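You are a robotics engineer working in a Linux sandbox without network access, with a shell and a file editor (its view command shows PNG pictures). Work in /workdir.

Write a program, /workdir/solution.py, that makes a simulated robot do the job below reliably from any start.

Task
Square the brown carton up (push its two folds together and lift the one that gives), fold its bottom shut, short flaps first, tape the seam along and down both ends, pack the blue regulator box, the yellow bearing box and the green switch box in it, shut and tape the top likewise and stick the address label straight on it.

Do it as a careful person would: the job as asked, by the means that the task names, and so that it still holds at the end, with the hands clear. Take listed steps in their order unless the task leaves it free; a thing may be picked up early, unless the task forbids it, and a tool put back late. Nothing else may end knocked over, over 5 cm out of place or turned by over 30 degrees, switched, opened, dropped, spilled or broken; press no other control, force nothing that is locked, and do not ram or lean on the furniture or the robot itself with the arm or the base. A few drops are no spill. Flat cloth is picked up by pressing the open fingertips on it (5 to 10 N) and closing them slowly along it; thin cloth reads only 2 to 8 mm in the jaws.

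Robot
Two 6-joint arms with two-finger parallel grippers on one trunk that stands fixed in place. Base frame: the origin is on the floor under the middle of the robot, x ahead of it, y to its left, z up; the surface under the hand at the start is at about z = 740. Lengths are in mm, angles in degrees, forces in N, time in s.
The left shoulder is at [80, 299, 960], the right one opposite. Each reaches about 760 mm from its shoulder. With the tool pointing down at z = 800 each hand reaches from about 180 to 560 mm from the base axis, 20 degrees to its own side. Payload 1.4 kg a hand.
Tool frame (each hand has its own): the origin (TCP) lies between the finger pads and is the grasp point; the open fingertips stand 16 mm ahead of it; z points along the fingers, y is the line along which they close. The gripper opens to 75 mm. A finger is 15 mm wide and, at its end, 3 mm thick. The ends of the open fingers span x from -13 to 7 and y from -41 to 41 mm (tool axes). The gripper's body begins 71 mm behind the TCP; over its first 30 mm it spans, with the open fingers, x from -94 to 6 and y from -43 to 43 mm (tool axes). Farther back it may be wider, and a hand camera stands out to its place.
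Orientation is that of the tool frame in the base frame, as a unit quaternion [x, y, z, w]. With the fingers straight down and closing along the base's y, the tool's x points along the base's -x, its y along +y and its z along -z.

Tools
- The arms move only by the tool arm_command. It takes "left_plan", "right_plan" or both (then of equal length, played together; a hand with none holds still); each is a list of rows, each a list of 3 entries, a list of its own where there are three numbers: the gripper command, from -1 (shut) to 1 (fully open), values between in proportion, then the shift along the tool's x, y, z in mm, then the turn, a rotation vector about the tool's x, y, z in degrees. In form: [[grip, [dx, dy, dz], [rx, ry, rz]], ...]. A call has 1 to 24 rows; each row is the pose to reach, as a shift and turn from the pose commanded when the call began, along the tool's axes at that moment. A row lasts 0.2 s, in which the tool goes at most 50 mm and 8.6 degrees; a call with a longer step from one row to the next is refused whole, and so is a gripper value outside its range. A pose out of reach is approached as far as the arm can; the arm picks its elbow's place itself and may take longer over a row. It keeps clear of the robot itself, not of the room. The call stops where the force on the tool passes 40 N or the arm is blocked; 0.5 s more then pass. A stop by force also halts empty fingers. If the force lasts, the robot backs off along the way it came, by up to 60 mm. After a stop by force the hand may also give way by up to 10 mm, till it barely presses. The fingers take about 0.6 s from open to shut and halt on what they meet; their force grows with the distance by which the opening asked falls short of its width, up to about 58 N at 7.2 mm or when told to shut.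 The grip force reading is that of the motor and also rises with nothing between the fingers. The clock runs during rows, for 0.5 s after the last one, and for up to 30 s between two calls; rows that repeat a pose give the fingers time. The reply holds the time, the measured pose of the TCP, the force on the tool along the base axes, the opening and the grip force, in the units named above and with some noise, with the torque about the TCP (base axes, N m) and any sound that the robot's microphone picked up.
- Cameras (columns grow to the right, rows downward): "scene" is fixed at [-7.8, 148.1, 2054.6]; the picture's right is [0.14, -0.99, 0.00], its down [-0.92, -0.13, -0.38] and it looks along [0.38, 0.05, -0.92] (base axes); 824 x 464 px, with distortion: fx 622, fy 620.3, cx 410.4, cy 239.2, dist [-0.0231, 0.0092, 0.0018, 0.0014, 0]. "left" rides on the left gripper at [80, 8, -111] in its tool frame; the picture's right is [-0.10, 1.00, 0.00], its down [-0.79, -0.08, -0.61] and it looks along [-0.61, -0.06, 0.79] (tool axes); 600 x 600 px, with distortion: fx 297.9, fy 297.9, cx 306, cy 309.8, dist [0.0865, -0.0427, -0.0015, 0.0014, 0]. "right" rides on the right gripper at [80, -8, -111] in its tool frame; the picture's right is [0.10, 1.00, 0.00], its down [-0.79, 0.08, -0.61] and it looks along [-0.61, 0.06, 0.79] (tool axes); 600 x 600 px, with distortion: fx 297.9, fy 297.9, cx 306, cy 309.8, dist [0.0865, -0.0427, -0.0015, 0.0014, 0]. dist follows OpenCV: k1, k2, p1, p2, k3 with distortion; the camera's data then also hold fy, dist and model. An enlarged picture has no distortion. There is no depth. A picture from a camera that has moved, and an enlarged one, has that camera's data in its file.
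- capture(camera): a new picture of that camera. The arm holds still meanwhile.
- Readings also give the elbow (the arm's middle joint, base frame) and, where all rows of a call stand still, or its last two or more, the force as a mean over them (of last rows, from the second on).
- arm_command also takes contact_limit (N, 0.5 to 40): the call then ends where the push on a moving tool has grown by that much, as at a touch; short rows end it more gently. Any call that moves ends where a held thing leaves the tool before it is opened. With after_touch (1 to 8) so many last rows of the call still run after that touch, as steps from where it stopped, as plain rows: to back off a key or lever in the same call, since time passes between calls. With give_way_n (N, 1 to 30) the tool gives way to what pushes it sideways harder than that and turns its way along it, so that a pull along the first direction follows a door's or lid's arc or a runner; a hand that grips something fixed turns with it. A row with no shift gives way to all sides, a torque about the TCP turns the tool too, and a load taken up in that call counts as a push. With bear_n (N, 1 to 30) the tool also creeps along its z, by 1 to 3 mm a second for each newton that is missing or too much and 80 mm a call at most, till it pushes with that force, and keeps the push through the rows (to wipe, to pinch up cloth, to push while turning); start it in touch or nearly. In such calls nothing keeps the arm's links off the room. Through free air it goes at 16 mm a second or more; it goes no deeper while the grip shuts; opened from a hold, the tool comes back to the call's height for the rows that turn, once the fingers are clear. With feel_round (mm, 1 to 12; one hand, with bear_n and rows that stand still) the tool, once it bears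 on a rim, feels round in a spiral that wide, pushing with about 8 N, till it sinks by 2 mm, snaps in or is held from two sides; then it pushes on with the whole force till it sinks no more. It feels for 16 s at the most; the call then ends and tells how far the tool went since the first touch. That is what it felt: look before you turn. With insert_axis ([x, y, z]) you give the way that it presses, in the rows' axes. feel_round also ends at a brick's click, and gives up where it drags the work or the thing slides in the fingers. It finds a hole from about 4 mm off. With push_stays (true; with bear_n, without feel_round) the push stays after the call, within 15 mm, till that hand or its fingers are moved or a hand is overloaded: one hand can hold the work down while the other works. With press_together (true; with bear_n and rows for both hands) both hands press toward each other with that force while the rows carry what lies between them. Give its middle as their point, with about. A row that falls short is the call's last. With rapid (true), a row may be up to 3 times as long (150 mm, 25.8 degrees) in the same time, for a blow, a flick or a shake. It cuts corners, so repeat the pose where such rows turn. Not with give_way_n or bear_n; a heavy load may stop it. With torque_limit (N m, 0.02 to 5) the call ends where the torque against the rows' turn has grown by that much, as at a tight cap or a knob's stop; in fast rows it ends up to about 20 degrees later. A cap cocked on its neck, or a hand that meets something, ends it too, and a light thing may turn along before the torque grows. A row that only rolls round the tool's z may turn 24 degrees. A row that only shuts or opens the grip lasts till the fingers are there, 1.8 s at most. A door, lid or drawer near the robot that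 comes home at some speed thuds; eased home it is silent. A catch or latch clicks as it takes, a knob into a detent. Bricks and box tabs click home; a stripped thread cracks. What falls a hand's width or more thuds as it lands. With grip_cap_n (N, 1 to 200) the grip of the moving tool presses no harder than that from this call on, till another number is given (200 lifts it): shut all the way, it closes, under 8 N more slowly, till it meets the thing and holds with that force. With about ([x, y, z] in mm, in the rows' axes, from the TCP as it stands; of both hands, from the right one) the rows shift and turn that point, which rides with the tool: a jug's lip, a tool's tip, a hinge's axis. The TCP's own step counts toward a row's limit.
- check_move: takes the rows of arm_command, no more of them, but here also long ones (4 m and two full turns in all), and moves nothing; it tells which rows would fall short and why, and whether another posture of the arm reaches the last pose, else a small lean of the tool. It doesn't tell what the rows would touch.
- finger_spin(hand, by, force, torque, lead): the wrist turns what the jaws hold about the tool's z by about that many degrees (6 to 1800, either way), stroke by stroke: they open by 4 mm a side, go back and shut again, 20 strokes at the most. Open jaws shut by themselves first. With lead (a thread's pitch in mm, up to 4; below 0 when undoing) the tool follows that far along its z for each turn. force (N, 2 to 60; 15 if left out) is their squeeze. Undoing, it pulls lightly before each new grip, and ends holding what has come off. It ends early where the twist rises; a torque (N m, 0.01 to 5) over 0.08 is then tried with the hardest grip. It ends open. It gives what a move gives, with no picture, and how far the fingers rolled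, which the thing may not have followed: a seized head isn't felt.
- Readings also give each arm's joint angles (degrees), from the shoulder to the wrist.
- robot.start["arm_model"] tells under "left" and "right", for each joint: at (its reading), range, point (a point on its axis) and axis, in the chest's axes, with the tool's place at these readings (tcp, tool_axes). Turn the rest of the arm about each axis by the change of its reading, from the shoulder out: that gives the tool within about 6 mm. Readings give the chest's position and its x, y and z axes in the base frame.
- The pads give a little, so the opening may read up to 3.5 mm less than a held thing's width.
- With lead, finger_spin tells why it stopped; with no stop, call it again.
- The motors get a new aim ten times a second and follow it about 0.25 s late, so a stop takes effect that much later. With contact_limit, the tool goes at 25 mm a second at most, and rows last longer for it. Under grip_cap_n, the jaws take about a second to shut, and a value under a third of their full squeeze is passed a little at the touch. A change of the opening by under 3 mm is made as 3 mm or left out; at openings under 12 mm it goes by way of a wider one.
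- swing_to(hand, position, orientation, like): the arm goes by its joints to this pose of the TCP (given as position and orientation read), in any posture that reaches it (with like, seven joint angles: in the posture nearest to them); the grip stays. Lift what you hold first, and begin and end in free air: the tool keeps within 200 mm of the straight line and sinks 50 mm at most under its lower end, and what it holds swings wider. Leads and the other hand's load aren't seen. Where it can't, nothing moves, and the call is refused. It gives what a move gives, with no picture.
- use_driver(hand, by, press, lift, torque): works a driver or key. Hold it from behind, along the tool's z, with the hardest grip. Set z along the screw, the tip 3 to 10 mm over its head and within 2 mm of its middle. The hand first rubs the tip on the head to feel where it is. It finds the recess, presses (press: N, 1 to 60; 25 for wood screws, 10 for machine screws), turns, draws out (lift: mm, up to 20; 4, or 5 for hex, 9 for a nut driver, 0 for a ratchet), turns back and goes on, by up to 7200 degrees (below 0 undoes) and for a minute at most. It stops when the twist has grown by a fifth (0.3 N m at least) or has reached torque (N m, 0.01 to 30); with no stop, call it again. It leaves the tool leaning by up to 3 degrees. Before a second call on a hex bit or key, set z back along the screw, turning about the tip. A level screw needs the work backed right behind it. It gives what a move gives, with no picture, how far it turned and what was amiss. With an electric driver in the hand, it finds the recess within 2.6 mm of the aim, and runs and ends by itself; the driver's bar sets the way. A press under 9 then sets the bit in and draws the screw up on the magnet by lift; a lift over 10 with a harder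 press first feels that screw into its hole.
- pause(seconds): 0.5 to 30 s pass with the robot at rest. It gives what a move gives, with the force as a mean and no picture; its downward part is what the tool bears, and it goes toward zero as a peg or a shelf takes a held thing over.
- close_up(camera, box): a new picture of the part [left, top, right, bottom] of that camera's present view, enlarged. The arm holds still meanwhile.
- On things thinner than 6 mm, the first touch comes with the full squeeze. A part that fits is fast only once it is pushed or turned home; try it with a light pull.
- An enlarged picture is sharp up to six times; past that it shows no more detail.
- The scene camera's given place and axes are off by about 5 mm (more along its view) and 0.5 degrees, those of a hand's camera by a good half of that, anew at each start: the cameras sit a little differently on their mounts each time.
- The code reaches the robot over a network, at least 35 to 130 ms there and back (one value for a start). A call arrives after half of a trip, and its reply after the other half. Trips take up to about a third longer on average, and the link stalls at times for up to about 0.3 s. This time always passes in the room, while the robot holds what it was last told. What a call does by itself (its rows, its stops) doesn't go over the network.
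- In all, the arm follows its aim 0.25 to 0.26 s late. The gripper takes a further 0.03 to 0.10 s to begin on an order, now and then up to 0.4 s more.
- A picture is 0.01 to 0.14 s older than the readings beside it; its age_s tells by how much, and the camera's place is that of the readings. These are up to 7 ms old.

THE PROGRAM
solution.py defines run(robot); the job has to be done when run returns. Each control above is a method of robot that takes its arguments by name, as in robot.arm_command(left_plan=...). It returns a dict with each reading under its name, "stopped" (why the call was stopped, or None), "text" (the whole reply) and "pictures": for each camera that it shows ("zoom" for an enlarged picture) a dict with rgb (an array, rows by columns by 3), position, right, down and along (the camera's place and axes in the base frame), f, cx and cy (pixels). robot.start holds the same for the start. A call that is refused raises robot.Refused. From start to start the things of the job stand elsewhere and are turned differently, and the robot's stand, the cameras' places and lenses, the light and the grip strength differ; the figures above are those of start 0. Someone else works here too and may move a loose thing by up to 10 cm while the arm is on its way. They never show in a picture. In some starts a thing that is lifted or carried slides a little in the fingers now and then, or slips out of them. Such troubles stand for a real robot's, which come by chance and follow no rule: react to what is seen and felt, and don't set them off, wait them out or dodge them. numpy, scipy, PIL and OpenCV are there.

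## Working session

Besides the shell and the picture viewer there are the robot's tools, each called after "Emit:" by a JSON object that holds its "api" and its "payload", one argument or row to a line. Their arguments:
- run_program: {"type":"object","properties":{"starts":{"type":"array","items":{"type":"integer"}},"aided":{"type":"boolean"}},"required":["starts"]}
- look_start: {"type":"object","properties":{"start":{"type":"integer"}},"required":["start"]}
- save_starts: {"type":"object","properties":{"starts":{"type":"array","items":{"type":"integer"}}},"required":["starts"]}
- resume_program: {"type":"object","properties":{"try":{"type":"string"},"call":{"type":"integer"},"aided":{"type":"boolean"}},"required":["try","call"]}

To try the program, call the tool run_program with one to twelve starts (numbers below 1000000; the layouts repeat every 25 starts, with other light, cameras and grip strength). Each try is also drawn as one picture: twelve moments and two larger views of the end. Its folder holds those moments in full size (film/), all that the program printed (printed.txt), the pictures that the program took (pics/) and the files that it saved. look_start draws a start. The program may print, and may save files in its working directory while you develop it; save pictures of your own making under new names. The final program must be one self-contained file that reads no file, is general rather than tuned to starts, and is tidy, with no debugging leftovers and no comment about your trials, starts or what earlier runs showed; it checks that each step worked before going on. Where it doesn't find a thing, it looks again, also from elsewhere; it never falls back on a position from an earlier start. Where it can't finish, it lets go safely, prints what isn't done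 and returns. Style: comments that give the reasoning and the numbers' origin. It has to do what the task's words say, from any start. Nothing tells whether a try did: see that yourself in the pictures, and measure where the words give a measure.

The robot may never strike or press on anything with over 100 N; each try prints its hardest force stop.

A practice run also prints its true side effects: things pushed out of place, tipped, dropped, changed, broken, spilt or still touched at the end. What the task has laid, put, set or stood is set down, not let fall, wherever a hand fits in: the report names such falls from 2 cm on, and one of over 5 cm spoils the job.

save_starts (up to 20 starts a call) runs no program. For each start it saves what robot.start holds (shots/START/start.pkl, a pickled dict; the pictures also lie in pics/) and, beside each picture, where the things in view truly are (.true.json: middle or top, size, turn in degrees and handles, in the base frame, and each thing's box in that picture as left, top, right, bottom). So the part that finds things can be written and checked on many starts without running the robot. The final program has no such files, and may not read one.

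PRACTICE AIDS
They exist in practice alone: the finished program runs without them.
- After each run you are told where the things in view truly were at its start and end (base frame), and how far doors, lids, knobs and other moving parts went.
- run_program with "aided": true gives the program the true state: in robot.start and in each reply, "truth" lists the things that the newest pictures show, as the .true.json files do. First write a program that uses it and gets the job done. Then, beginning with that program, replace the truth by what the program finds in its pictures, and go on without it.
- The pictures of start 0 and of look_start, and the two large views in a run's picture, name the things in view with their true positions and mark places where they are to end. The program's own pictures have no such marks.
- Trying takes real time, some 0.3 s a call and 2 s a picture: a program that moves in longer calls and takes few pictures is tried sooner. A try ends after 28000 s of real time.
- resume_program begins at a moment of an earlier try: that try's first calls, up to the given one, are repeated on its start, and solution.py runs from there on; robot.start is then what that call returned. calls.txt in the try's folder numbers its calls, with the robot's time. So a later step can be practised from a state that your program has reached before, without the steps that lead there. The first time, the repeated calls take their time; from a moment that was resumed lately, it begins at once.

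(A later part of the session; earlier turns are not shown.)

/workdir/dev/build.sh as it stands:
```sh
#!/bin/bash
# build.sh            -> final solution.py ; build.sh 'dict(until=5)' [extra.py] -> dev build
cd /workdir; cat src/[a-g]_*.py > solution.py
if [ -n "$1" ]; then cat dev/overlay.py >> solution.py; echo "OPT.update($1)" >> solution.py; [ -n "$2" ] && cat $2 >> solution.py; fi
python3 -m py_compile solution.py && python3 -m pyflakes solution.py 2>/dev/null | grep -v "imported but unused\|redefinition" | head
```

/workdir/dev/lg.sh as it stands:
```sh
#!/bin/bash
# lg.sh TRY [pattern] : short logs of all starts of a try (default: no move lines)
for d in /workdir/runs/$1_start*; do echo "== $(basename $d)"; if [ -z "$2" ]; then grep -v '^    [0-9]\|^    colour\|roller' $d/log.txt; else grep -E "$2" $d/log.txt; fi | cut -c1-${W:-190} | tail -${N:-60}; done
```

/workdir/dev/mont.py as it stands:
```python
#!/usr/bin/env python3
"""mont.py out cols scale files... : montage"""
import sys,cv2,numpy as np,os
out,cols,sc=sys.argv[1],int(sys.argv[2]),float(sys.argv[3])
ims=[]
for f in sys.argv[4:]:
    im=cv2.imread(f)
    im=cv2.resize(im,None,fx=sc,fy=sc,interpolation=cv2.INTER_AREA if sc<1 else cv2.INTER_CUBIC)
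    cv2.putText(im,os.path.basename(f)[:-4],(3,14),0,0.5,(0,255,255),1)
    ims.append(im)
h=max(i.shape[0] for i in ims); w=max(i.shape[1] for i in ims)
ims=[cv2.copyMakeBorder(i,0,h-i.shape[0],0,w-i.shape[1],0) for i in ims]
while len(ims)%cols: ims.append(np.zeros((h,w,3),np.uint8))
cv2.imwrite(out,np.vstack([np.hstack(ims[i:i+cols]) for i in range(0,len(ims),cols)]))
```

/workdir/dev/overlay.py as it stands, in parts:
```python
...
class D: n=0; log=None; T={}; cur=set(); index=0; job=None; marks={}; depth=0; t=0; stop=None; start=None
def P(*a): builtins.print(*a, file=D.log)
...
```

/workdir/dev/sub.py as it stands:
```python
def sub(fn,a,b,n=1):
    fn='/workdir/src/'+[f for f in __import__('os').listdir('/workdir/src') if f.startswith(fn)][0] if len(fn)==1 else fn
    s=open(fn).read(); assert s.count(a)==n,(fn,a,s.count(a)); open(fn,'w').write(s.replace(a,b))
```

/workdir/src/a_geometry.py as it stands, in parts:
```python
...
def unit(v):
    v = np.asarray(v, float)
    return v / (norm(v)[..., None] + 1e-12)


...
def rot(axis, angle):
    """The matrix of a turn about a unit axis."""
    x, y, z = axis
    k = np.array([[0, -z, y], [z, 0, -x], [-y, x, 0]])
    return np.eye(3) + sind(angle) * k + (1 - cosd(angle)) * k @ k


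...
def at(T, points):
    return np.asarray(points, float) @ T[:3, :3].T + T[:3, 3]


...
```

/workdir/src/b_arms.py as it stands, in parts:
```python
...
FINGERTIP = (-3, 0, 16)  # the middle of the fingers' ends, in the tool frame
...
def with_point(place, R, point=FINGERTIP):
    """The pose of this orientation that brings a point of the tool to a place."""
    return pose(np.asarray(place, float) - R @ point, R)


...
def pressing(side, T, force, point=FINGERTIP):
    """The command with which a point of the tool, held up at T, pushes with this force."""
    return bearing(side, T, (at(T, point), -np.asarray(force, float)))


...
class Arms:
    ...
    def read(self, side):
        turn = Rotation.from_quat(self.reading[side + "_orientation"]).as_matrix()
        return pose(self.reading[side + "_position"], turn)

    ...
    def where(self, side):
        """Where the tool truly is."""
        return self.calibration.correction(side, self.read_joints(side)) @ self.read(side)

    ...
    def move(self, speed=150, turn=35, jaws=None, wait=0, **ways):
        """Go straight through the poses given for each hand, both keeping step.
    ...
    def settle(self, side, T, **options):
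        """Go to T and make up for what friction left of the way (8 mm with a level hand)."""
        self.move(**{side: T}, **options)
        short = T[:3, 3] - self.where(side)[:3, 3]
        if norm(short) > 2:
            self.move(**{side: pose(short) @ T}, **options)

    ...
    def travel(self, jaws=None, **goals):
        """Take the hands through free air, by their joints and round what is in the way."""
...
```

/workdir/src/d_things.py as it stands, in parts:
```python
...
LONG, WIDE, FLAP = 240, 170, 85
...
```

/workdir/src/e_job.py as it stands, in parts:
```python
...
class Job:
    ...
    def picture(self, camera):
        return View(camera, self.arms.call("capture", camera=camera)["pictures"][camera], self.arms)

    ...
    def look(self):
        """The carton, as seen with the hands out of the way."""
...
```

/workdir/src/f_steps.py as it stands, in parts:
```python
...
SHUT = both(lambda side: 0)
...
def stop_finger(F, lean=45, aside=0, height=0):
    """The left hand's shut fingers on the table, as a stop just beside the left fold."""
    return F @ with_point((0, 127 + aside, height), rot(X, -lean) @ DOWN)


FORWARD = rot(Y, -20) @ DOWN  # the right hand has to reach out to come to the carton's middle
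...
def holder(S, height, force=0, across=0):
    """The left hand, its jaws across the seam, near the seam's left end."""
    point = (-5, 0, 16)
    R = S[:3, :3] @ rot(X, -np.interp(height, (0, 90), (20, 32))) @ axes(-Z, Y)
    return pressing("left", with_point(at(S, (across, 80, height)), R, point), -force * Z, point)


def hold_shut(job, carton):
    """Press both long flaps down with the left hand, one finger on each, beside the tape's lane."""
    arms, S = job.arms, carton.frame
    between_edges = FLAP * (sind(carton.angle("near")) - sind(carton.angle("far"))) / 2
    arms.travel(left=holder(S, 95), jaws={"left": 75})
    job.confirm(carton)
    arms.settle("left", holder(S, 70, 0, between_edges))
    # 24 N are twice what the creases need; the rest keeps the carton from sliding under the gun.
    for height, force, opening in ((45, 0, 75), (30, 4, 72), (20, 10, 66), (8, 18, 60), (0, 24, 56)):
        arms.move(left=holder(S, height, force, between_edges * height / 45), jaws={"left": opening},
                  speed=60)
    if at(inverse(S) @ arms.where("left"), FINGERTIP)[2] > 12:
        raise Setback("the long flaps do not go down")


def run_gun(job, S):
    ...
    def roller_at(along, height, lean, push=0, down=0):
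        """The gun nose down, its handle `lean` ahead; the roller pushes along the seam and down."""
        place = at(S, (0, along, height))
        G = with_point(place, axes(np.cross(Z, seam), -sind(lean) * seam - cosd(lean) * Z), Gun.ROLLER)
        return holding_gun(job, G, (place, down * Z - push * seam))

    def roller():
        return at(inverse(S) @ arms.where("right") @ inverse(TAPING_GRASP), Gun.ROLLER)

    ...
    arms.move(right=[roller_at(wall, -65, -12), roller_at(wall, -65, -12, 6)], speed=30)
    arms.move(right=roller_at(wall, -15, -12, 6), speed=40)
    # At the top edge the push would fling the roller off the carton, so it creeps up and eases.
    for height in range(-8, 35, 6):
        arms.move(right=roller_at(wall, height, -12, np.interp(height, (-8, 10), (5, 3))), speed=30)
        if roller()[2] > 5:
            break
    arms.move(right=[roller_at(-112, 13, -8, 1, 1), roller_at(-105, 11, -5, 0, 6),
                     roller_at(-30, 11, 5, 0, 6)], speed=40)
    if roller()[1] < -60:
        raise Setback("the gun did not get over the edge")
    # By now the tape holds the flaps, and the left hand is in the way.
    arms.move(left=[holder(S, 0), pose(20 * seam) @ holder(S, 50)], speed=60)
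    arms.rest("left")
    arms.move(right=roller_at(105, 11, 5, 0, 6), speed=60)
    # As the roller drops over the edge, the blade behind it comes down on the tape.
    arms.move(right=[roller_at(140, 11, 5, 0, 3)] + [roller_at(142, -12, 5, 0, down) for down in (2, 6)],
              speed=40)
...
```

```bash
cd /workdir && W=215 N=200 dev/lg.sh 070 . | sed 's/TRUE mid/T/'
```

```text
== 070_start0
    158 stand_up:1375 l tip[ 337   14 1046] e[1 4 1] r[ 1 -0 -0] F[-2  8 -4] o2.8
    159 stand_up:1377 l tip[ 384   35 1031] e[-1  5 10] r[ 1 -1 -0] F[-3  5  0] o2.8
    160 stand_up:1380 l tip[ 391   33 1027] e[-1  1  1] r[ 0 -0  0] F[-4  4 -3] o37.8
    161 stand_up:1381 l tip[517  65 975] e[-0 -0  6] r[-0 -1  0] F[-7  6 -3] o37.8
    162 stand_up:1383 l tip[529  68 982] e[-1 -1  5] r[ 0 -1 -0] F[-7  5 -2] o74.7
    163 stand_up:1384 l tip[ 503   61 1027] e[ 2  0 -2] r[-0  0 -0] F[0 1 0] o74.7
STEP 164 t=272 [8] stand_up  #1
    166 look:1049 l tip[ 288  250 1029] e[ 1 -1  1] r[1 0 0] F[ 1 -1  1] o74.7
  see 169 Carton#0 slr s=0.85 [434.4  18.8  15.7  90.3   0.3  -0.7   0.8  -0.4] (0.5s) T[435.  26. 876.] front[352.0, 1.0, 876.0] tilt90 yaw-73 in[435.0, 26.0, 921.0] 17 bbf=-2 ftf=2 bw=90 lw=90 rw=90
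STEP 170 t=280 [9] fold_short_flaps  #0
    171 fold_short_flaps:1506 l tip[ 414  120 1058] e[0 1 4] r[ 0 -0 -0] F[-1  2  2] o0.0 | r tip[ 468  -78 1054] e[-1 -1  0] r[-0 -0 -0] F[-4  0 -2] o0.0
  see 174 Carton#0 slr s=0.73 [429.4  18.2  15.3  90.    0.7  -1.2   1.7  -0.9] (0.8s) T[435.  26. 876.] front[352.0, 1.0, 876.0] tilt90 yaw-73 in[435.0, 26.0, 921.0] 17 bbf=-2 bw=90 lw=90 rw=90
    175 fold_short_flaps:1509 l tip[ 415  119 1011] e[23 -4 45] r[ -2 -11  -0] F[1 1 6] o0.0 | r tip[ 469  -77 1014] e[ 8  5 40] r[ 4 -7  2] F[-2  0  8] o0.0
     !! 177 the right forearm leant on something, up to 4 N
    178 fold_short_flaps:1512 l tip[409  86 838] e[ 20 -23  15] r[-5 -5 -1] F[-0 -3  3] o0.0 | r tip[450 -41 850] e[ 1 29 23] r[ 7 -2  2] F[-5  2  4] o0.0
    179 fold_short_flaps:1513 l tip[ 430   48 1033] e[-1 -2 -7] r[ 0  0 -1] F[-0 -1 -3] o0.0 | r tip[ 446   -9 1031] e[ 0  1 -9] r[-1  0 -0] F[-2  1 -2] o0.0
STEP 180 t=309 [9] fold_short_flaps  #1
    181 look:1049 l tip[ 290  252 1031] e[3 1 2] r[ 0 -0  0] F[ 2 -2  1] o0.0 | r tip[ 288 -249 1031] e[1 2 2] r[ 0 -0  0] F[ 1 -1  2] o0.0
  see 184 Carton#0 slr s=0.88 [424.6  20.5  15.   89.8   0.5  -2.5  86.6  89.9] (0.6s) T[426.   27.5 876. ] front[343.0, 3.0, 876.0] tilt90 yaw-73 in[426.0, 28.0, 921.0] 17 bbf=-3 lbf=93 rbf=90 bw=90 lw=90 rw
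STEP 185 t=316 [10] place [440, -30, 10] #0
    187 place:1419 l tip[350 165 973] e[-1  2  1] r[ 0 -0 -0] F[-1  2  1] o0.0 | r tip[ 428 -141  970] e[-4 -2 -2] r[-0  0  0] F[-4 -2 -2] o0.0
  see 190 Carton#0 slr s=0.87 [424.5  20.2  15.3  89.2   0.2  -2.9  85.6  91. ] (0.4s) T[426.   27.5 876. ] front[343.0, 3.0, 876.0] tilt90 yaw-73 in[426.0, 28.0, 921.0] 17 bbf=-3 lbf=93 rbf=90 bw=90 lw=90 rw
    191 place:1422 l tip[354 154 902] e[1 1 4] r[-0 -0 -0] F[0 1 3] o0.0 | r tip[ 432 -131  902] e[ 3 -1  4] r[ 0 -1  0] F[-0 -0  1] o0.0
    192 place:1423 l tip[358 130 900] e[-8 11 -8] r[3 2 1] F[-2  3 -0] o0.0 | r tip[ 425 -105  901] e[ 9 -9  0] r[-2 -1 -2] F[ 5 -2  1] o0.0
    193 place:1424 l tip[383  87 899] e[-6 15 -8] r[3 2 1] F[-4  4 -1] o0.0 | r tip[ 431 -153  899] e[10 -7 -2] r[-2 -1 -2] F[ 3 -0 -0] o0.0
    194 place:1426 l tip[382 106 897] e[ 1 -2  0] r[ 0 -0  0] F[ 2 -2  0] o0.0 | r tip[ 431 -180  897] e[-1 -0 -1] r[ 0  0 -0] F[-5 -1 -2] o0.0
    195 place:1427 l tip[379 118 967] e[-0 -0 -5] r[0 0 0] F[-1 -1 -4] o0.0 | r tip[ 432 -189  966] e[-1  0 -6] r[-0  1 -0] F[-1  0 -4] o0.0
STEP 196 t=332 [10] place [440, -30, 10] #1
    198 look:1049 l tip[ 289  251 1030] e[2 0 1] r[ 0 -0  0] F[ 1 -2  2] o0.0 | r tip[ 288 -251 1030] e[ 2 -0  1] r[-0  0 -0] F[2 0 2] o0.0
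  see 201 Carton#0 slr s=0.93 [439.6 -26.5  11.5  89.2   0.9  -2.9  85.7  91.5] (0.5s) T[444. -19. 876.] front[359.0, -37.0, 876.0] tilt90 yaw-78 in[443.0, -18.0, 921.0] 12 bbf=-3 lbf=92 rbf=90 bw=91 lw=89 rw
STEP 202 t=341 [11] fold_long_flap ['near'] #0
    204 fold_long_flap:1532 r tip[ 374  -34 1067] e[-1 -2  4] r[-0 -0 -0] F[0 0 1] o0.0
  see 207 Carton#0 slr s=0.87 [440.8 -28.8  11.7  88.6   2.3  -3.4  86.   92.5] (0.3s) T[444. -19. 876.] front[359.0, -37.0, 876.0] tilt90 yaw-78 in[443.0, -18.0, 921.0] 12 bbf=-3 lbf=92 rbf=90 bw=91 lw=89 rw
    208 fold_long_flap:1535 r tip[ 375  -33 1037] e[-0 -1  5] r[-0 -0 -0] F[1 0 3] o0.0
    209 fold_long_flap:1536 r tip[ 376  -32 1020] e[0 0 7] r[ 0 -1 -0] F[ 0 -1  3] o0.0
    211 fold_long_flap:1538 r tip[447 -23 924] e[30 25 62] r[  8 -11  -1] F[-2 -2 10] o0.0
    212 fold_long_flap:1539 r tip[ 428  -22 1007] e[ 3  1 -1] r[-0  1 -0] F[3 2 1] o0.0
    213 fold_long_flap:1540 r tip[ 414  -27 1049] e[ 1 -2 -7] r[-0  0 -0] F[-0 -0 -3] o0.0
STEP 214 t=365 [11] fold_long_flap ['near'] #1
    216 look:1049 r tip[ 289 -250 1029] e[2 1 0] r[-1  0 -0] F[3 1 2] o0.0
  see 219 Carton#0 slr s=0.85 [428.4 -34.    9.9  88.5  51.5  -1.7  85.4  91.5] (0.7s) T[430.5 -27.  876. ] front[345.0, -41.0, 876.0] tilt90 yaw-79 in[430.0, -25.0, 921.0] 11 bbf=-3 fbf=52 lbf=92 rbf=90 ftf=
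STEP 220 t=374 [12] fold_long_flap ['far'] #0
    222 fold_long_flap:1532 l tip[ 536  -29 1051] e[ 1 -0 -7] r[ 1  1 -0] F[ 1 -1  0] o0.0
  see 224 Carton#0 sr s=0.88 [429.5 -32.4   9.2  89.1  50.8  -1.1  85.4  93.2] (0.2s) T[430.5 -27.  876. ] front[345.0, -41.0, 876.0] tilt90 yaw-79 in[430.0, -25.0, 921.0] 11 bbf=-3 fbf=52 lbf=92 rbf=90 btf=2
    225 fold_long_flap:1535 l tip[ 536  -29 1031] e[ 1 -0  3] r[ 0  0 -0] F[ 2 -1  3] o0.0
    226 fold_long_flap:1536 l tip[ 536  -29 1021] e[ 1  0 12] r[-1 -1  0] F[ 1 -2  4] o0.0
    228 fold_long_flap:1538 l tip[453 -39 934] e[ 41 -26  64] r[ -9 -12   2] F[ 0  2 10] o0.0
    229 fold_long_flap:1539 l tip[478 -37 992] e[ -2   1 -11] r[1 1 0] F[-1 -0 -1] o0.0
    230 fold_long_flap:1540 l tip[ 491  -38 1044] e[-1 -3 -8] r[1 1 0] F[-1  1 -2] o0.0
STEP 231 t=398 [12] fold_long_flap ['far'] #1
    232 look:1049 l tip[ 290  252 1031] e[3 1 2] r[ 1 -0  0] F[3 2 3] o0.0
  see 235 Carton#1 slr s=0.85 [415.7 -36.3  10.1  88.1  53.   51.9  85.2  92. ] (0.6s) T[419. -30. 876.] front[333.0, -44.0, 876.0] tilt90 yaw-79 in[418.0, -27.0, 921.0] 11 bbf=51 fbf=52 lbf=92 rbf=90 ftf=2 b
STEP 236 t=406 [13] tape  #0
    238 place:1419 l tip[351 114 971] e[-3  3 -1] r[ 0  1 -0] F[ 0  2 -1] o0.0 | r tip[ 406 -197  973] e[-3 -2  0] r[0 0 0] F[-4 -1 -1] o0.0
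  see 241 Carton#0 slr s=0.88 [417.7 -37.3   9.5  87.9  52.6  52.1  85.1  91.6] (0.4s) T[419. -30. 876.] front[333.0, -44.0, 876.0] tilt90 yaw-79 in[418.0, -27.0, 921.0] 11 bbf=51 fbf=52 lbf=92 rbf=90 ftf=2 b
    242 place:1422 l tip[357 102 903] e[0 1 5] r[-0 -0 -0] F[-1 -1  4] o0.0 | r tip[ 409 -187  904] e[ 1 -1  6] r[ 0 -1  0] F[ 0 -1  3] o0.0
    243 place:1423 l tip[359  78 900] e[-6 13 -8] r[3 2 1] F[-3  5 -2] o0.0 | r tip[ 403 -162  900] e[  6 -10  -0] r[-2 -1 -2] F[-3 -3 -1] o0.0
    244 place:1424 l tip[355  58 899] e[ -8  15 -11] r[3 2 0] F[-4  6 -3] o0.0 | r tip[ 425 -177  898] e[  6 -10  -1] r[-2 -2 -2] F[-1 -2  0] o0.0
    245 place:1426 l tip[352  77 897] e[ 3 -3 -1] r[ 0 -0  0] F[-0 -0 -0] o0.0 | r tip[ 433 -198  897] e[-2  2  0] r[-0 -0  0] F[-5 -0 -2] o0.0
    246 place:1427 l tip[347  88 967] e[ 1 -1 -5] r[0 0 0] F[-1 -1 -4] o0.0 | r tip[ 437 -208  965] e[-1  2 -7] r[-0  1 -0] F[-2  0 -2] o0.0
STEP 247 t=423 [13] place [425, -50, 17] #1
    249 look:1049 l tip[ 289  251 1030] e[3 0 1] r[ 1 -0  0] F[ 2 -1  2] o0.0 | r tip[ 289 -251 1029] e[ 2 -0  0] r[-0 -0 -0] F[1 2 2] o0.0
  see 252 Carton#0 slr s=0.86 [424.1 -50.2  15.9  90.3  52.3  52.2  83.6  91.4] (0.5s) T[427.  -43.5 876. ] front[344.0, -69.0, 876.0] tilt90 yaw-73 in[427.0, -43.0, 921.0] 17 bbf=51 fbf=52 lbf=92 rbf=90 bw=9
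    colour tape 0.0
    colour tape 0.02
    colour tape 0.0
  tape [False, np.False_, False]
STEP 253 t=433 [13] move_gun  #0
  see 254 Gun#0 s s=0.82 [ 436.7 -472.6  -89.1] (0.1s) TRUE [450.0, -465.0, 769.0] yaw-88 tilt0
    255 hold_shut:1559 l tip[ 400   31 1023] e[-2  3  1] r[-0  0 -0] F[-5  3 -4] o74.7
  see 258 Carton#0 slr s=0.89 [423.7 -51.9  15.7  91.5  52.5  52.1  83.6  90.7] (0.4s) T[427.  -43.5 876. ] front[344.0, -69.0, 876.0] tilt90 yaw-73 in[427.0, -43.0, 921.0] 17 bbf=51 fbf=52 lbf=92 rbf=90 bw=9
    259 hold_shut:1561 l tip[ 403   29 1004] e[1 1 6] r[-0 -0 -0] F[ 4 -1  3] o74.7
    260 hold_shut:1561 l tip[400  28 992] e[-0  1  0] r[-0  0 -0] F[ 4 -1  2] o74.7
    261 hold_shut:1564 l tip[402  29 976] e[-0  0  4] r[-0 -0  0] F[-4  2 -3] o74.7
    262 hold_shut:1564 l tip[403  29 962] e[ 7 -5 17] r[-3 -3  0] F[ 4 -2  6] o71.6
    263 hold_shut:1564 l tip[400  31 943] e[ 15 -13  27] r[-5 -5 -0] F[ 2 -1  8] o65.4
    264 hold_shut:1564 l tip[399  32 930] e[ 28 -24  47] r[-8 -9 -0] F[ 1 -1 16] o59.2
    265 hold_shut:1564 l tip[397  34 927] e[ 37 -32  66] r[-11 -12  -0] F[-1  1 23] o56.4
  see 268 Carton#0 slr s=0.72 [420.4 -50.6  15.8  90.2  90.1  90.1  90.   90. ] (0.9s) T[427.  -43.5 876. ] front[344.0, -69.0, 876.0] tilt90 yaw-73 in[427.0, -43.0, 921.0] 17 bbf=90 fbf=90 lbf=92 rbf=92 bw=9
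    269 grip:1169 r tip[ 416 -438  821] e[-3  0  4] r[ 0 -0 -0] F[-6 -0  1] o49.9
  see 272 Gun#0 slr s=0.44 [ 433.  -471.8  -89.9] (0.7s) TRUE [450.0, -465.0, 769.0] yaw-88 tilt0
    273 grip:1173 r tip[ 422 -440  751] e[ 2 -2  4] r[ 0 -1 -0] F[0 1 2] o49.9
    274 grip:1173 r tip[ 419 -438  748] e[ 2 -2  4] r[ 0 -1 -0] F[ 1 -1  2] o49.9
    275 grip:1174 r tip[ 417 -439  748] e[ 0 -2  4] r[-0 -0 -0] F[-1 -0  2] o22.0
    276 take_gun:1182 r tip[ 417 -438  789] e[-13  10 -21] r[3 4 0] F[-3 -0 -6] o22.0
    278 run_gun:1585 r tip[ 509 -283 1118] e[ -1  -3 -40] r[ 1  8 -1] F[ 6 -1 -1] o22.0
         roller [   2.  -179.5   23.6]
    279 run_gun:1586 r tip[ 504 -268 1038] e[ -6  -3 -34] r[ 0  7 -0] F[ 1 -0 -2] o22.0
         roller [   3.1 -164.   -56.4]
    280 run_gun:1588 r tip[ 498 -238 1034] e[ 10 -32 -27] r[-7  2 -7] F[ 6 -5 -4] o22.0
         roller [   3.8 -130.7  -59.5]
     !! 281 heard: rip
    281 run_gun:1589 r tip[ 496 -238 1071] e[ 10 -32 -41] r[-7  4 -7] F[ 0 -6 -8] o22.0
         roller [  -2.2 -128.9  -20.6]
    282 run_gun:1592 r tip[ 497 -239 1080] e[  8 -27 -42] r[-5  5 -6] F[ 1 -3 -8] o22.0
         roller [  -1.4 -129.6  -12.5]
     !! 283 heard: rip
    283 run_gun:1592 r tip[ 497 -239 1087] e[  6 -23 -42] r[-5  5 -5] F[-0 -5 -6] o22.0
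         roller [   0.1 -130.    -5.6]
    284 run_gun:1592 r tip[ 497 -239 1092] e[  6 -19 -44] r[-4  6 -4] F[ 2 -2 -7] o22.0
         roller [  -0.  -130.5   -0.5]
     !! 285 heard: rip
    285 run_gun:1592 r tip[ 496 -234 1104] e[  2 -10 -40] r[-2  6 -3] F[-0 -1 -6] o22.0
         roller [   2.1 -122.5   12.5]
     !! 286 heard: rip, rip
    286 run_gun:1595 r tip[ 455  -96 1120] e[ 2 -2 17] r[ 3 -3 -1] F[-2 -4 -0] o22.0
         roller [  1.6 -36.9  13. ]
    287 run_gun:1600 l tip[394  45 974] e[ 1 -2 -4] r[1 0 0] F[ 1 -2 -1] o56.1
         roller [  2.1 -36.3  13.1]
    288 run_gun:1601 l tip[ 288  251 1028] e[ 1  1 -0] r[1 0 0] F[3 1 2] o56.1
         roller [  1.9 -36.3  13.2]
     !! 289 heard: rip, rip
    289 run_gun:1602 r tip[ 419   33 1121] e[ 3 -3 18] r[ 3 -2 -0] F[-1 -5 -1] o22.0
         roller [ 1.2 97.6 14.2]
     !! 290 heard: rip, snap
    290 run_gun:1604 r tip[ 407   72 1093] e[ 1  2 13] r[ 3 -1 -0] F[0 0 3] o22.0
         roller [ -3.4 137.3 -14. ]
    291 run_gun:1606 r tip[ 454  -75 1181] e[  3   4 -38] r[-4  6  0] F[ 2  2 -3] o22.0
         roller [ 8.2  1.9 75.8]
    293 put_gun:1187 r tip[ 416 -437  798] e[ -9   9 -11] r[3 2 0] F[-5  1 -2] o22.0
    294 put_gun:1188 r tip[ 412 -434  749] e[-1  1  1] r[0 0 0] F[-1  1  1] o22.0
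    295 let_go:1075 r tip[ 413 -435  749] e[-0  1  1] r[-0 -0  0] F[1 1 0] o49.9
    296 put_gun:1190 r tip[ 410 -434  812] e[-3  1 -6] r[0 1 0] F[ 1  0 -2] o49.9
STEP 297 t=508 [13] tape  #1
    298 look:1049 r tip[ 289 -252 1029] e[ 3 -1  0] r[-1 -0  0] F[1 1 2] o49.9
  see 301 Carton#0 slr s=0.84 [423.5 -60.   17.   90.3  90.   89.9  90.   90. ] (0.5s) T[426.5 -53.5 876. ] front[344.0, -81.0, 876.0] tilt90 yaw-72 in[426.0, -53.0, 921.0] 18 bbf=90 fbf=90 lbf=92 rbf=92 bw=9
    colour tape 0.92
    colour tape 0.98
    colour tape 0.0
  tape [np.True_, np.True_, False]
STEP 302 t=514 [13] place [425, -50, 17] #0
    304 place:1419 l tip[342  80 971] e[-2  1 -1] r[-0  0 -0] F[-0  2  1] o0.0 | r tip[ 433 -220  973] e[-3 -1  1] r[0 0 0] F[-4 -0 -2] o0.0
  see 307 Carton#0 slr s=0.88 [423.2 -61.1 197.   89.8  89.7  89.5  90.   90. ] (0.3s) T[426.5 -53.5 876. ] front[344.0, -81.0, 876.0] tilt90 yaw-72 in[426.0, -53.0, 921.0] 18 bbf=90 fbf=90 lbf=92 rbf=92 bw=9
    308 place:1422 l tip[350  70 901] e[ 3 -0  4] r[-0 -0 -0] F[1 1 2] o0.0 | r tip[ 433 -211  903] e[-0 -2  5] r[ 0 -1 -0] F[ 0 -1  1] o0.0
    309 place:1423 l tip[355  47 901] e[-7 14 -9] r[3 2 1] F[-6  6 -2] o0.0 | r tip[ 424 -188  896] e[  7 -12  -4] r[-2 -1 -2] F[ 3 -2 -1] o0.0
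    310 place:1424 l tip[504  49 900] e[14 10  2] r[ 2 -4  2] F[-7  2 -1] o0.0 | r tip[304 -95 895] e[-16 -14 -18] r[-4  4  1] F[-4 -4 -2] o0.0
    311 place:1426 l tip[524  60 900] e[-1 -1  2] r[ 0 -0  0] F[-10  -0  -1] o0.0 | r tip[ 288 -105  897] e[3 1 0] r[ 0 -0 -0] F[2 2 1] o0.0
    312 place:1427 l tip[534  66 975] e[ 0 -2  2] r[ 1 -0  0] F[-12   0  -3] o0.0 | r tip[ 277 -113  964] e[ 0 -1 -8] r[-0  1 -0] F[-0 -0 -3] o0.0
STEP 313 t=533 [13] place [425, -50, 17] #1
    315 look:1049 l tip[ 287  249 1031] e[ 1 -2  2] r[-0 -0  0] F[1 1 2] o0.0 | r tip[ 287 -251 1026] e[ 0  0 -3] r[-0  0 -0] F[-1  2 -2] o0.0
  see 318 Carton#0 slr s=0.93 [424.8 -46.6 126.7  90.4  89.9  89.6  90.   90. ] (0.5s) T[427.  -37.5 876. ] front[374.0, 31.0, 876.0] tilt90 yaw-142 in[427.0, -37.0, 921.0] -52 bbf=90 fbf=90 lbf=92 rbf=92 bw=
    320 place:1419 l tip[349  53 971] e[-4  3 -1] r[ 0  0 -0] F[-4  4 -2] o0.0 | r tip[ 495 -145  974] e[-3 -3  2] r[ 0 -0  0] F[-4  0 -2] o0.0
  see 323 Carton#0 slr s=0.85 [424.1 -45.5 126.3  90.4  89.6  89.4  90.   90. ] (0.4s) T[427.  -37.5 876. ] front[374.0, 31.0, 876.0] tilt90 yaw-142 in[427.0, -37.0, 921.0] -52 bbf=90 fbf=90 lbf=92 rbf=92 bw=
    324 place:1422 l tip[362  41 904] e[ 3 -2  7] r[-0 -0 -0] F[0 0 3] o0.0 | r tip[ 493 -134  904] e[1 0 7] r[ 0 -1  0] F[ 1 -1  2] o0.0
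    325 place:1423 l tip[373  24 901] e[-13  14 -11] r[ 3  3 -0] F[-4  6 -2] o0.0 | r tip[ 476 -117  893] e[ 13 -11  -5] r[-2 -2 -2] F[ 1 -2 -2] o0.0
    326 place:1424 l tip[497  -0 900] e[17 10  2] r[ 2 -4  2] F[-5  3  0] o0.0 | r tip[ 353 -102  895] e[-16 -12 -18] r[-4  5  0] F[-2 -2 -2] o0.0
    327 place:1426 l tip[515  14 900] e[-1  1  3] r[ 0 -0  0] F[-8  1 -0] o0.0 | r tip[ 335 -111  896] e[ 0  2 -1] r[ 0 -0 -0] F[5 4 1] o0.0
    328 place:1427 l tip[524  17 977] e[-1 -2  4] r[ 0 -0  0] F[-8  0 -2] o0.0 | r tip[ 324 -120  967] e[-2 -0 -6] r[-0  1 -0] F[-0  0 -2] o0.0
STEP 329 t=564 [13] place [425, -50, 17] #2
    331 look:1049 l tip[ 287  249 1029] e[ 1 -2  0] r[-0 -0 -0] F[2 0 1] o0.0 | r tip[ 289 -251 1029] e[ 2 -0  0] r[-0  0 -0] F[1 1 2] o0.0
  see 334 Carton#0 slr s=0.88 [422.6 -47.5  36.2  90.5  89.7  89.5  90.   90. ] (0.5s) T[424.5 -40.5 876. ] front[493.0, 13.0, 876.0] tilt90 yaw128 in[425.0, -40.0, 921.0] 38 bbf=90 fbf=90 lbf=92 rbf=92 bw=90
    336 place:1419 l tip[301  60 972] e[-1  2 -1] r[ 0  0 -0] F[-1  2 -2] o0.0 | r tip[ 485 -194  974] e[-2 -1  2] r[0 0 0] F[-4  1 -1] o0.0
  see 339 Carton#0 slr s=0.90 [420.9 -47.9  36.6  89.7  89.3  89.4  90.   90. ] (0.3s) T[424.5 -40.5 876. ] front[493.0, 13.0, 876.0] tilt90 yaw128 in[425.0, -40.0, 921.0] 38 bbf=90 fbf=90 lbf=92 rbf=92 bw=90
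    340 place:1422 l tip[310  49 902] e[ 2 -1  4] r[-0 -0 -0] F[-0 -0  3] o0.0 | r tip[ 484 -188  905] e[ 3 -2  7] r[ 0 -1  0] F[ 1 -2  2] o0.0
    341 place:1423 l tip[322  31 900] e[-13  14 -12] r[ 3  3 -0] F[-4  6 -1] o0.0 | r tip[ 466 -167  895] e[ 13 -11  -2] r[-2 -2 -1] F[ 3 -3 -1] o0.0
    342 place:1424 l tip[355  57 902] e[-8 13 -8] r[3 2 1] F[-2  1  2] o0.0 | r tip[ 426 -178  894] e[  8 -12  -5] r[-2 -1 -1] F[ 5 -4  0] o0.0
    343 place:1426 l tip[351  77 896] e[ 2 -2 -1] r[-0  0  0] F[ 3 -3  0] o0.0 | r tip[ 433 -199  897] e[-2  1 -0] r[-0 -0 -0] F[-4  2  1] o0.0
    344 place:1427 l tip[344  89 967] e[-2 -0 -5] r[0 1 0] F[-0 -0 -3] o0.0 | r tip[ 437 -209  964] e[-1  1 -9] r[-0  1 -0] F[-1  1 -2] o0.0
STEP 345 t=593 [13] place [425, -50, 17] #3
    347 look:1049 l tip[ 288  251 1029] e[2 0 0] r[0 0 0] F[ 2 -2 -0] o0.0 | r tip[ 289 -251 1028] e[ 3 -0 -1] r[-0 -0 -0] F[ 2 -1  0] o0.0
  see 350 Carton#1 slr s=0.90 [422.4 -51.   17.8  90.2  89.6  89.4  90.   90. ] (0.5s) T[426.  -43.5 876. ] front[508.0, -15.0, 876.0] tilt90 yaw109 in[426.0, -44.0, 921.0] 19 bbf=90 fbf=90 lbf=92 rbf=91 bw=9
STEP 351 t=603 [13] move_gun  #0
  see 352 Gun#0 s s=0.90 [ 434.7 -468.1  -88.4] (0.1s) TRUE [447.0, -461.0, 769.0] yaw-88 tilt0 (old)
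    353 hold_shut:1559 l tip[ 393   29 1022] e[-4  3  0] r[ 0  0 -0] F[-5  4 -5] o74.7
  see 356 Carton#0 slr s=0.84 [422.6 -52.7  17.6  91.2  89.4  89.3  90.   90. ] (0.3s) T[426.  -43.5 876. ] front[508.0, -15.0, 876.0] tilt90 yaw109 in[426.0, -44.0, 921.0] 19 bbf=90 fbf=90 lbf=92 rbf=91 bw=9
    357 hold_shut:1561 l tip[ 397   28 1003] e[-0  1  5] r[-1 -0 -0] F[ 4 -0  3] o74.7
    358 hold_shut:1561 l tip[398  27 998] e[0 1 6] r[-1 -0 -0] F[1 0 2] o74.7
    359 hold_shut:1564 l tip[398  27 979] e[1 0 6] r[-1 -0 -0] F[ 2 -1  2] o74.7
    360 hold_shut:1564 l tip[392  34 947] e[1 1 4] r[-1 -0 -0] F[ 2 -1  1] o71.6
    361 hold_shut:1564 l tip[388  39 932] e[ 8 -4 17] r[-2 -3 -0] F[1 0 6] o65.7
    362 hold_shut:1564 l tip[389  40 930] e[ 23 -15  47] r[-6 -8 -0] F[-0  0 18] o59.5
    363 hold_shut:1564 l tip[387  42 926] e[ 32 -23  66] r[ -9 -12  -0] F[ 1  1 26] o57.0
  see 366 Carton#0 slr s=0.77 [418.7 -52.8  18.1  90.5  90.1  90.1  90.   90. ] (0.4s) T[424. -44. 876.] front[506.0, -15.0, 876.0] tilt90 yaw109 in[424.0, -44.0, 921.0] 19 bbf=90 fbf=90 lbf=92 rbf=91 bw=90 l
    367 grip:1169 r tip[ 414 -434  819] e[-3  0  2] r[ 0 -0 -0] F[-4  1  2] o49.6
  see 370 Gun#0 slr s=0.46 [ 430.5 -466.9  -89.1] (0.7s) TRUE [447.0, -461.0, 769.0] yaw-88 tilt0
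    371 grip:1173 r tip[ 421 -436  751] e[ 4 -2  4] r[ 0 -1 -0] F[-3 -1  3] o49.6
    372 grip:1173 r tip[ 416 -435  747] e[ 3 -2  3] r[ 0 -1 -0] F[1 0 1] o49.6
    373 grip:1174 r tip[ 415 -435  748] e[ 2 -2  3] r[-0 -0 -0] F[-0 -0  2] o22.0
    374 take_gun:1182 r tip[ 414 -435  788] e[-14   9 -22] r[3 4 0] F[-0 -1 -7] o22.0
    376 run_gun:1585 r tip[ 518 -281 1118] e[  0  -3 -40] r[ 1  8 -0] F[ 1 -1 -5] o22.0
         roller [   2.9 -179.1   23.5]
    377 run_gun:1586 r tip[ 512 -266 1038] e[ -6  -1 -34] r[ 0  7 -0] F[-1 -1 -2] o22.0
         roller [   4.4 -163.6  -56.9]
    378 run_gun:1588 r tip[ 504 -236 1031] e[ 11 -31 -27] r[-6  2 -7] F[ 7 -3 -3] o22.0
         roller [   3.5 -129.4  -62.2]
     !! 379 heard: rip
    379 run_gun:1589 r tip[ 501 -235 1071] e[ 10 -29 -39] r[-6  4 -7] F[-1 -4 -9] o22.0
         roller [  -3.4 -122.8  -19.5]
    380 run_gun:1592 r tip[ 500 -233 1078] e[  7 -22 -41] r[-4  5 -5] F[ 1 -3 -8] o22.0
         roller [  -3.8 -121.1  -11.7]
    381 run_gun:1592 r tip[ 501 -232 1086] e[  6 -18 -41] r[-4  5 -4] F[ 6 -4 -5] o22.0
         roller [  -2.7 -121.    -4.5]
    382 run_gun:1592 r tip[ 501 -232 1092] e[  4 -14 -42] r[-3  6 -3] F[-0 -2 -6] o22.0
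         roller [  -2.1 -120.8    1.3]
    383 run_gun:1592 r tip[ 501 -232 1098] e[  3 -10 -44] r[-2  7 -2] F[ 2 -1 -7] o22.0
         roller [  -1.7 -121.3    7.1]
    384 run_gun:1595 r tip[ 455 -136 1074] e[  4 -39 -27] r[-11   3  -6] F[  0 -10  -5] o22.0
         roller [ -39.6 -103.2  -27.8]
  ## tape: the gun did not get over the edge
STOPPED
```

```bash
cd /workdir && ls runs/070_start0/film | head -20; python3 dev/mont.py tmp/m.png 1 1 runs/070_start0/stop.jpg runs/070_start0/v0301.jpg runs/070_start0/v0366.jpg 2>&1 | tail -1
```

```text
00_0s.png
01_32s.png
02_63s.png
03_87s.png
04_119s.png
05_160s.png
06_218s.png
07_280s.png
08_350s.png
09_439s.png
10_549s.png
11_648s.png
```

View /workdir/tmp/m.png

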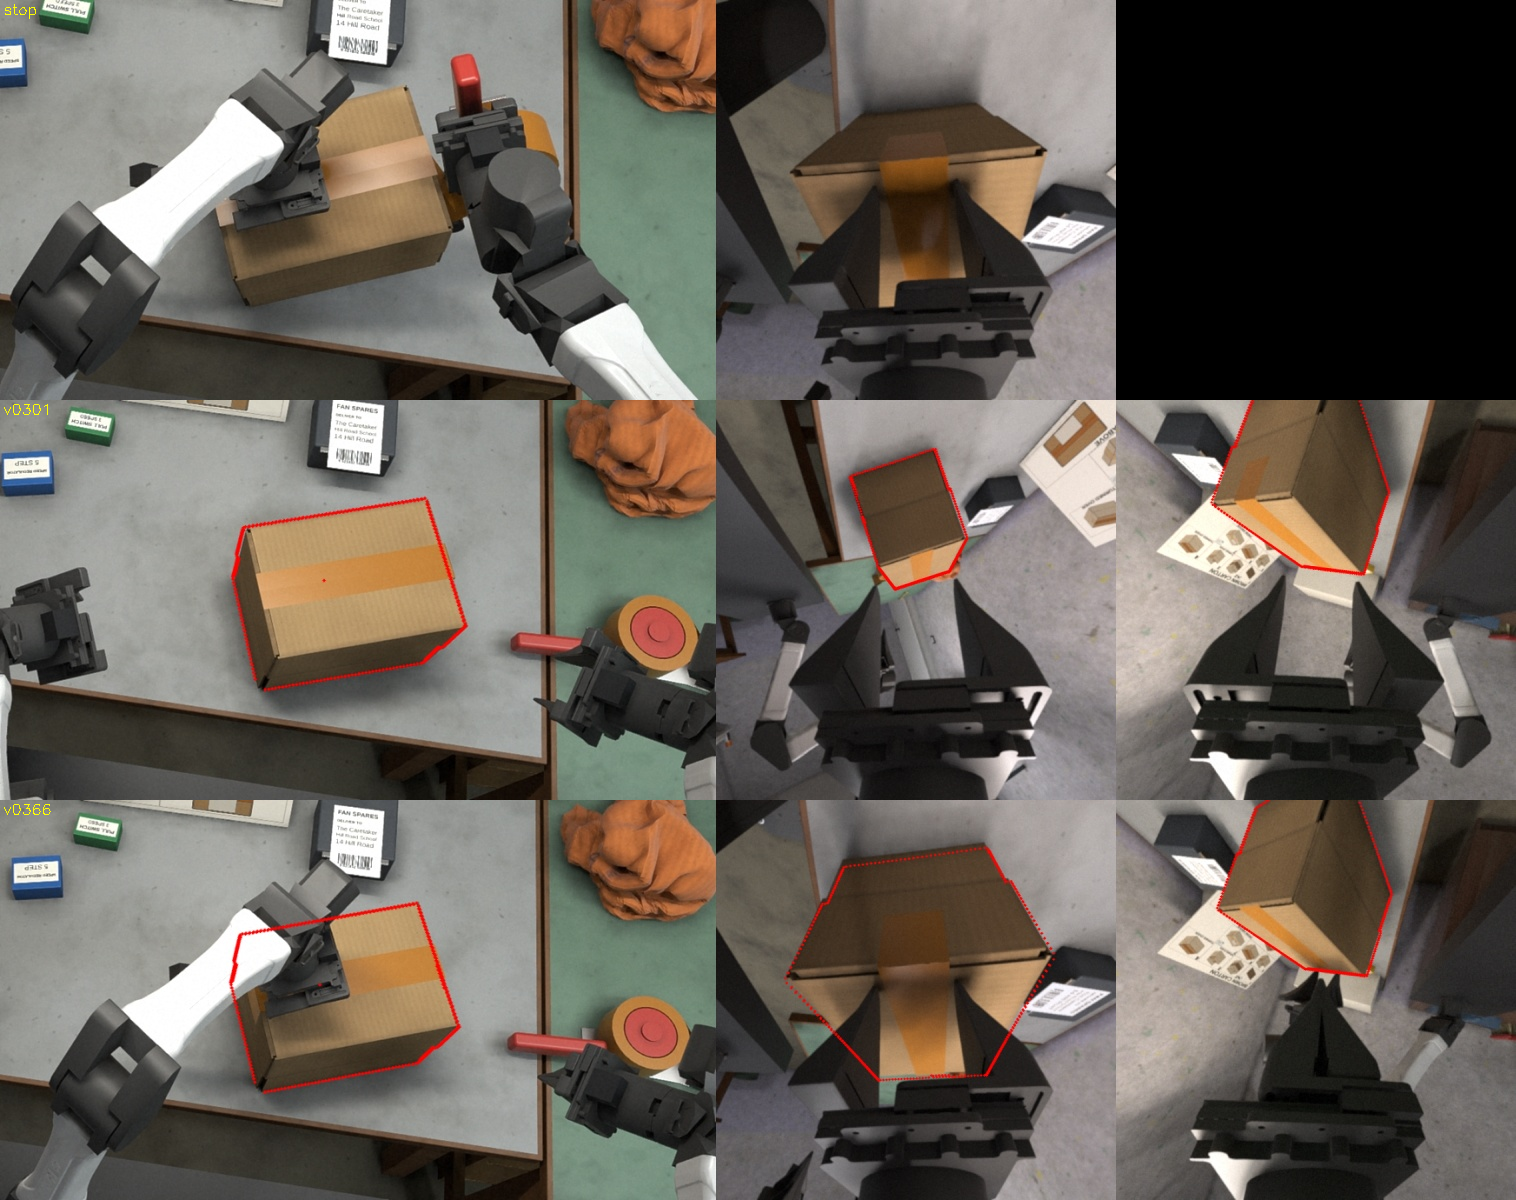

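```bash
cd /workdir && python3 - <<'E'
exec(open('dev/sub.py').read())
sub('f','''    """The left hand, its jaws across the seam, near the seam's left end."""''','''    """The left hand, its jaws across the seam. It also leans against the gun, which would tip the carton."""''')
sub('f','''with_point(at(S, (across, 80, height)), R, point), -force * Z, point)''','''with_point(at(S, (across, 65, height)), R, point),
                    -force * (Z + S[:3, 1] / 7), point)''')
sub('f','''    arms.settle("left", holder(S, 70, 0, between_edges))
    # 24 N are twice what the creases need; the rest keeps the carton from sliding under the gun.
    for height, force, opening in ((45, 0, 75), (30, 4, 72), (20, 10, 66), (8, 18, 60), (0, 24, 56)):
''','''    stages = [(45, 0, 75), (30, 4, 72), (20, 10, 66), (8, 18, 60)]  # height, force and opening
    if carton.taped:
        stages = [(-4, 0, 56), (0, 8, 56)]
    arms.settle("left", holder(S, stages[0][0] + 25, 0, between_edges))
    # 24 N are twice what the creases need; the rest keeps the carton from sliding under the gun.
    for height, force, opening in stages + [(0, 24, 56)]:
''')
sub('f','roller_at(-30, 11, 5, 0, 6)], speed=40)\n    if roller()[1] < -60:','roller_at(-35, 11, 5, 0, 6)], speed=40)\n    if roller()[1] < -65:')
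E
cat > tmp/x_pop.py <<'E'
def open_up(job):
    arms, carton = job.arms, job.look()
    F = carton.frame
    def stop(push, lean=45):
        return pressing("left", stop_finger(F, lean), F[:3, :3] @ (0, -0.7 * push, -6))
    def finger(inward, height, lean=0):
        return F @ with_point((0, inward - 290, height + 2), rot(X, lean) @ FORWARD)
    def pushing(inward, height, push, lean=0, sunk=0):
        toward_stop = F[:3, :3] @ unit((0, LONG + WIDE - inward, -height))
        return pressing("right", finger(inward + 2, height - sunk, lean), push * toward_stop, (-3, 0, 10))
    def lift(height, push, rl=0, ll=45):
        inward = (LONG + WIDE) * (1 - unit((LONG + WIDE, height))[0])
        arms.move(left=stop(push,ll), right=pushing(inward, height, push, rl), speed=50)
    arms.travel(left=stop_finger(F, height=70), right=finger(-22, 70), jaws=SHUT)
    arms.move(left=stop_finger(F, height=18), right=finger(-22, 18))
    arms.move(left=stop_finger(F, height=-16), right=finger(-22, -6), speed=30)
    arms.move(right=[finger(-22, -2), finger(12, -2)], speed=30)
    lift(40, 5)
    for h,rl,ll in ((80,0,45),(40,0,45),(130,0,45),(130,15,45),(80,15,45),(80,-12,45),(40,-12,45),(80,0,60),(80,0,28),(80,0,10),(80,0,45)):
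        lift(h,6,rl,ll); lift(h,18,rl,ll); job.picture('scene')
        th=[(k[13:],t['now']) for k,t in D.T.items() if k in D.cur and 'wall' in k and 'now' in t]
        R=arms.where('right')
        P('VAR',h,rl,ll,th,'Rz',R[:3,2]*57.3,'Lz',arms.where('left')[:3,2]*57.3,arms.reading['right_ft_force'],D.T['brown carton back wall']['centre'])
        if max(min(a,180-a) for k,a in th)>15: break
        lift(h,6,rl,ll)
    raise Stop
E
dev/build.sh 'dict(until=16,strict=1)' tmp/x_pop.py
```

```text
(no output)
```

Emit:
{"api": "resume_program", "payload": {
  "try": "069_start0",
  "call": 106,
  "aided": true
}}

```text
start 0: the program ran to its end; ended at 176 s after 15 calls; force stops 0; side effects: carton is still touched; carton right is still touched; carton back is still touched; picture: runs/071_start0/film.png
truly, at the start (base frame, mm): blue regulator box middle [582.0, 418.0, 760.0], turned 102.0 degrees; brown carton inside top [410.0, 175.0, 828.0], turned -90.0 degrees; yellow bearing box middle [358.0, 490.0, 755.0], turned -133.0 degrees; green switch box middle [677.0, 339.0, 757.0], turned 87.0 degrees; address label middle [690.0, -60.0, 815.0], turned -90.0 degrees; brown carton back bottom flap middle [361.0, 5.0, 752.0], turned to 0.0 degrees (shut 90.0, open 0.0); brown carton back wall middle [455.0, 5.0, 752.0], turned to 178.0 degrees (shut 90.0, open 0.0); brown carton left bottom flap middle [365.0, 210.0, 749.0], turned to 0.0 degrees (shut 90.0, open 0.0); brown carton front bottom flap middle [361.0, 175.0, 742.0], turned to 0.0 degrees (shut 90.0, open 0.0); brown carton left wall middle [455.0, 210.0, 749.0], turned to 2.0 degrees (shut 90.0, open 0.0); brown carton back top flap middle [549.0, 5.0, 752.0], turned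 to 0.0 degrees (shut 90.0, open 0.0); red tape gun middle [499.0, -246.0, 769.0], turned 10.0 degrees; brown carton left top flap middle [545.0, 210.0, 749.0], turned to 0.0 degrees (shut 90.0, open 0.0); brown carton front top flap middle [549.0, 175.0, 742.0], turned to 0.0 degrees (shut 90.0, open 0.0)
truly, at the end (base frame, mm): brown carton middle [444.0, 69.0, 742.0], turned -89.0 degrees; blue regulator box middle [582.0, 418.0, 760.0], turned 102.0 degrees; brown carton inside top [399.0, 68.0, 828.0], turned -89.0 degrees; yellow bearing box middle [358.0, 490.0, 755.0], turned -133.0 degrees; green switch box middle [677.0, 339.0, 757.0], turned 87.0 degrees; address label middle [690.0, -60.0, 815.0], turned -90.0 degrees; brown carton right wall middle [448.0, -134.0, 764.0], turned to 15.4 degrees (shut 90.0, open 0.0); brown carton left wall middle [443.0, 107.0, 768.0], turned to 15.4 degrees (shut 90.0, open 0.0); brown carton right bottom flap middle [358.0, -136.0, 764.0], turned to 0.0 degrees (shut 90.0, open 0.0); brown carton back wall middle [447.0, -95.0, 791.0], turned to 164.6 degrees (shut 90.0, open 0.0); brown carton left bottom flap middle [353.0, 105.0, 768.0], turned to 0.0 degrees (shut 90.0, open 0.0); brown carton left top flap middle [533.0, 109.0, 768.0], turned to 0.0 degrees (shut 90.0, open 0.0); brown carton back bottom flap middle [353.0, -97.0, 791.0], turned to 0.0 degrees (shut 90.0, open 0.0); brown carton back top flap middle [541.0, -93.0, 791.0], turned to 0.0 degrees (shut 90.0, open 0.0); brown carton front bottom flap middle [350.0, 67.0, 742.0], turned to 0.1 degrees (shut 90.0, open 0.0); brown carton front top flap middle [537.0, 70.0, 742.0], turned to 0.0 degrees (shut 90.0, open 0.0)
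truly, parts that move: brown carton back bottom flap turns from 90 (shut) to 0 (open) degrees: 0 at the start, 0 to 0 on the way, 0 at the end; brown carton back wall turns from 90 (shut) to 0 (open) degrees: 178 at the start, 164.6 to 178 on the way, 164.6 at the end; brown carton left bottom flap turns from 90 (shut) to 0 (open) degrees: 0 at the start, 0 to 0 on the way, 0 at the end; brown carton front bottom flap turns from 90 (shut) to 0 (open) degrees: 0 at the start, 0 to 0.1 on the way, 0.1 at the end; brown carton left wall turns from 90 (shut) to 0 (open) degrees: 2 at the start, 2 to 15.4 on the way, 15.4 at the end; brown carton back top flap turns from 90 (shut) to 0 (open) degrees: 0 at the start, 0 to 0 on the way, 0 at the end; brown carton left top flap turns from 90 (shut) to 0 (open) degrees: 0 at the start, 0 to 0 on the way, 0 at the end; brown carton front top flap turns from 90 (shut) to 0 (open) degrees: 0 at the start, 0 to 0 on the way, 0 at the end
```

```bash
cd /workdir && W=215 dev/lg.sh 071 'VAR|##|!!|Err'
```

```text
== 071_start0
VAR 80 0 45 [('back wall', 178.0), ('left wall', 2.0)] Rz [ 18.4   2.6 -54.2] Lz [  0.6 -41.5 -39.5] [1.2, -13.9, 0.2] [444.0, -96.0, 802.0]
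VAR 40 0 45 [('back wall', 164.6), ('left wall', 15.4)] Rz [ 19.6   3.5 -53.7] Lz [  0.3 -41.2 -39.9] [0.5, -13.7, -0.1] [447.0, -95.0, 791.0]
```

```bash
cd /workdir && python3 - <<'E'
s=open('tmp/x_pop.py').read()
s=s[:s.index("    for h,rl,ll in")]+'''    for h,rl,ll in ((35,0,45),(35,-8,45),(35,-16,45),(35,8,45),(35,-8,60),(35,-8,30),(35,-8,15),(35,-8,45),(35,0,45)):
        lift(h,4,rl,ll); out=[]
        for push in (4,8,12,16,20):
            lift(h,push,rl,ll); job.picture('scene')
            th=[min(t['now'],180-t['now']) for k,t in D.T.items() if k in D.cur and 'wall' in k and 'now' in t]
            R=arms.where('right'); out.append(f"{th[0]:.1f}(z{at(R,FINGERTIP)[2]:.0f},l{R[1,2]*57.3:.0f})")
            if th[0]>10: break
        P('VAR',h,rl,ll,*out,D.T['brown carton back wall']['centre'])
        lift(h,4,rl,ll)
    raise Stop
'''
open('tmp/x_pop.py','w').write(s)
E
dev/build.sh 'dict(until=16,strict=1)' tmp/x_pop.py
```

```text
(no output)
```

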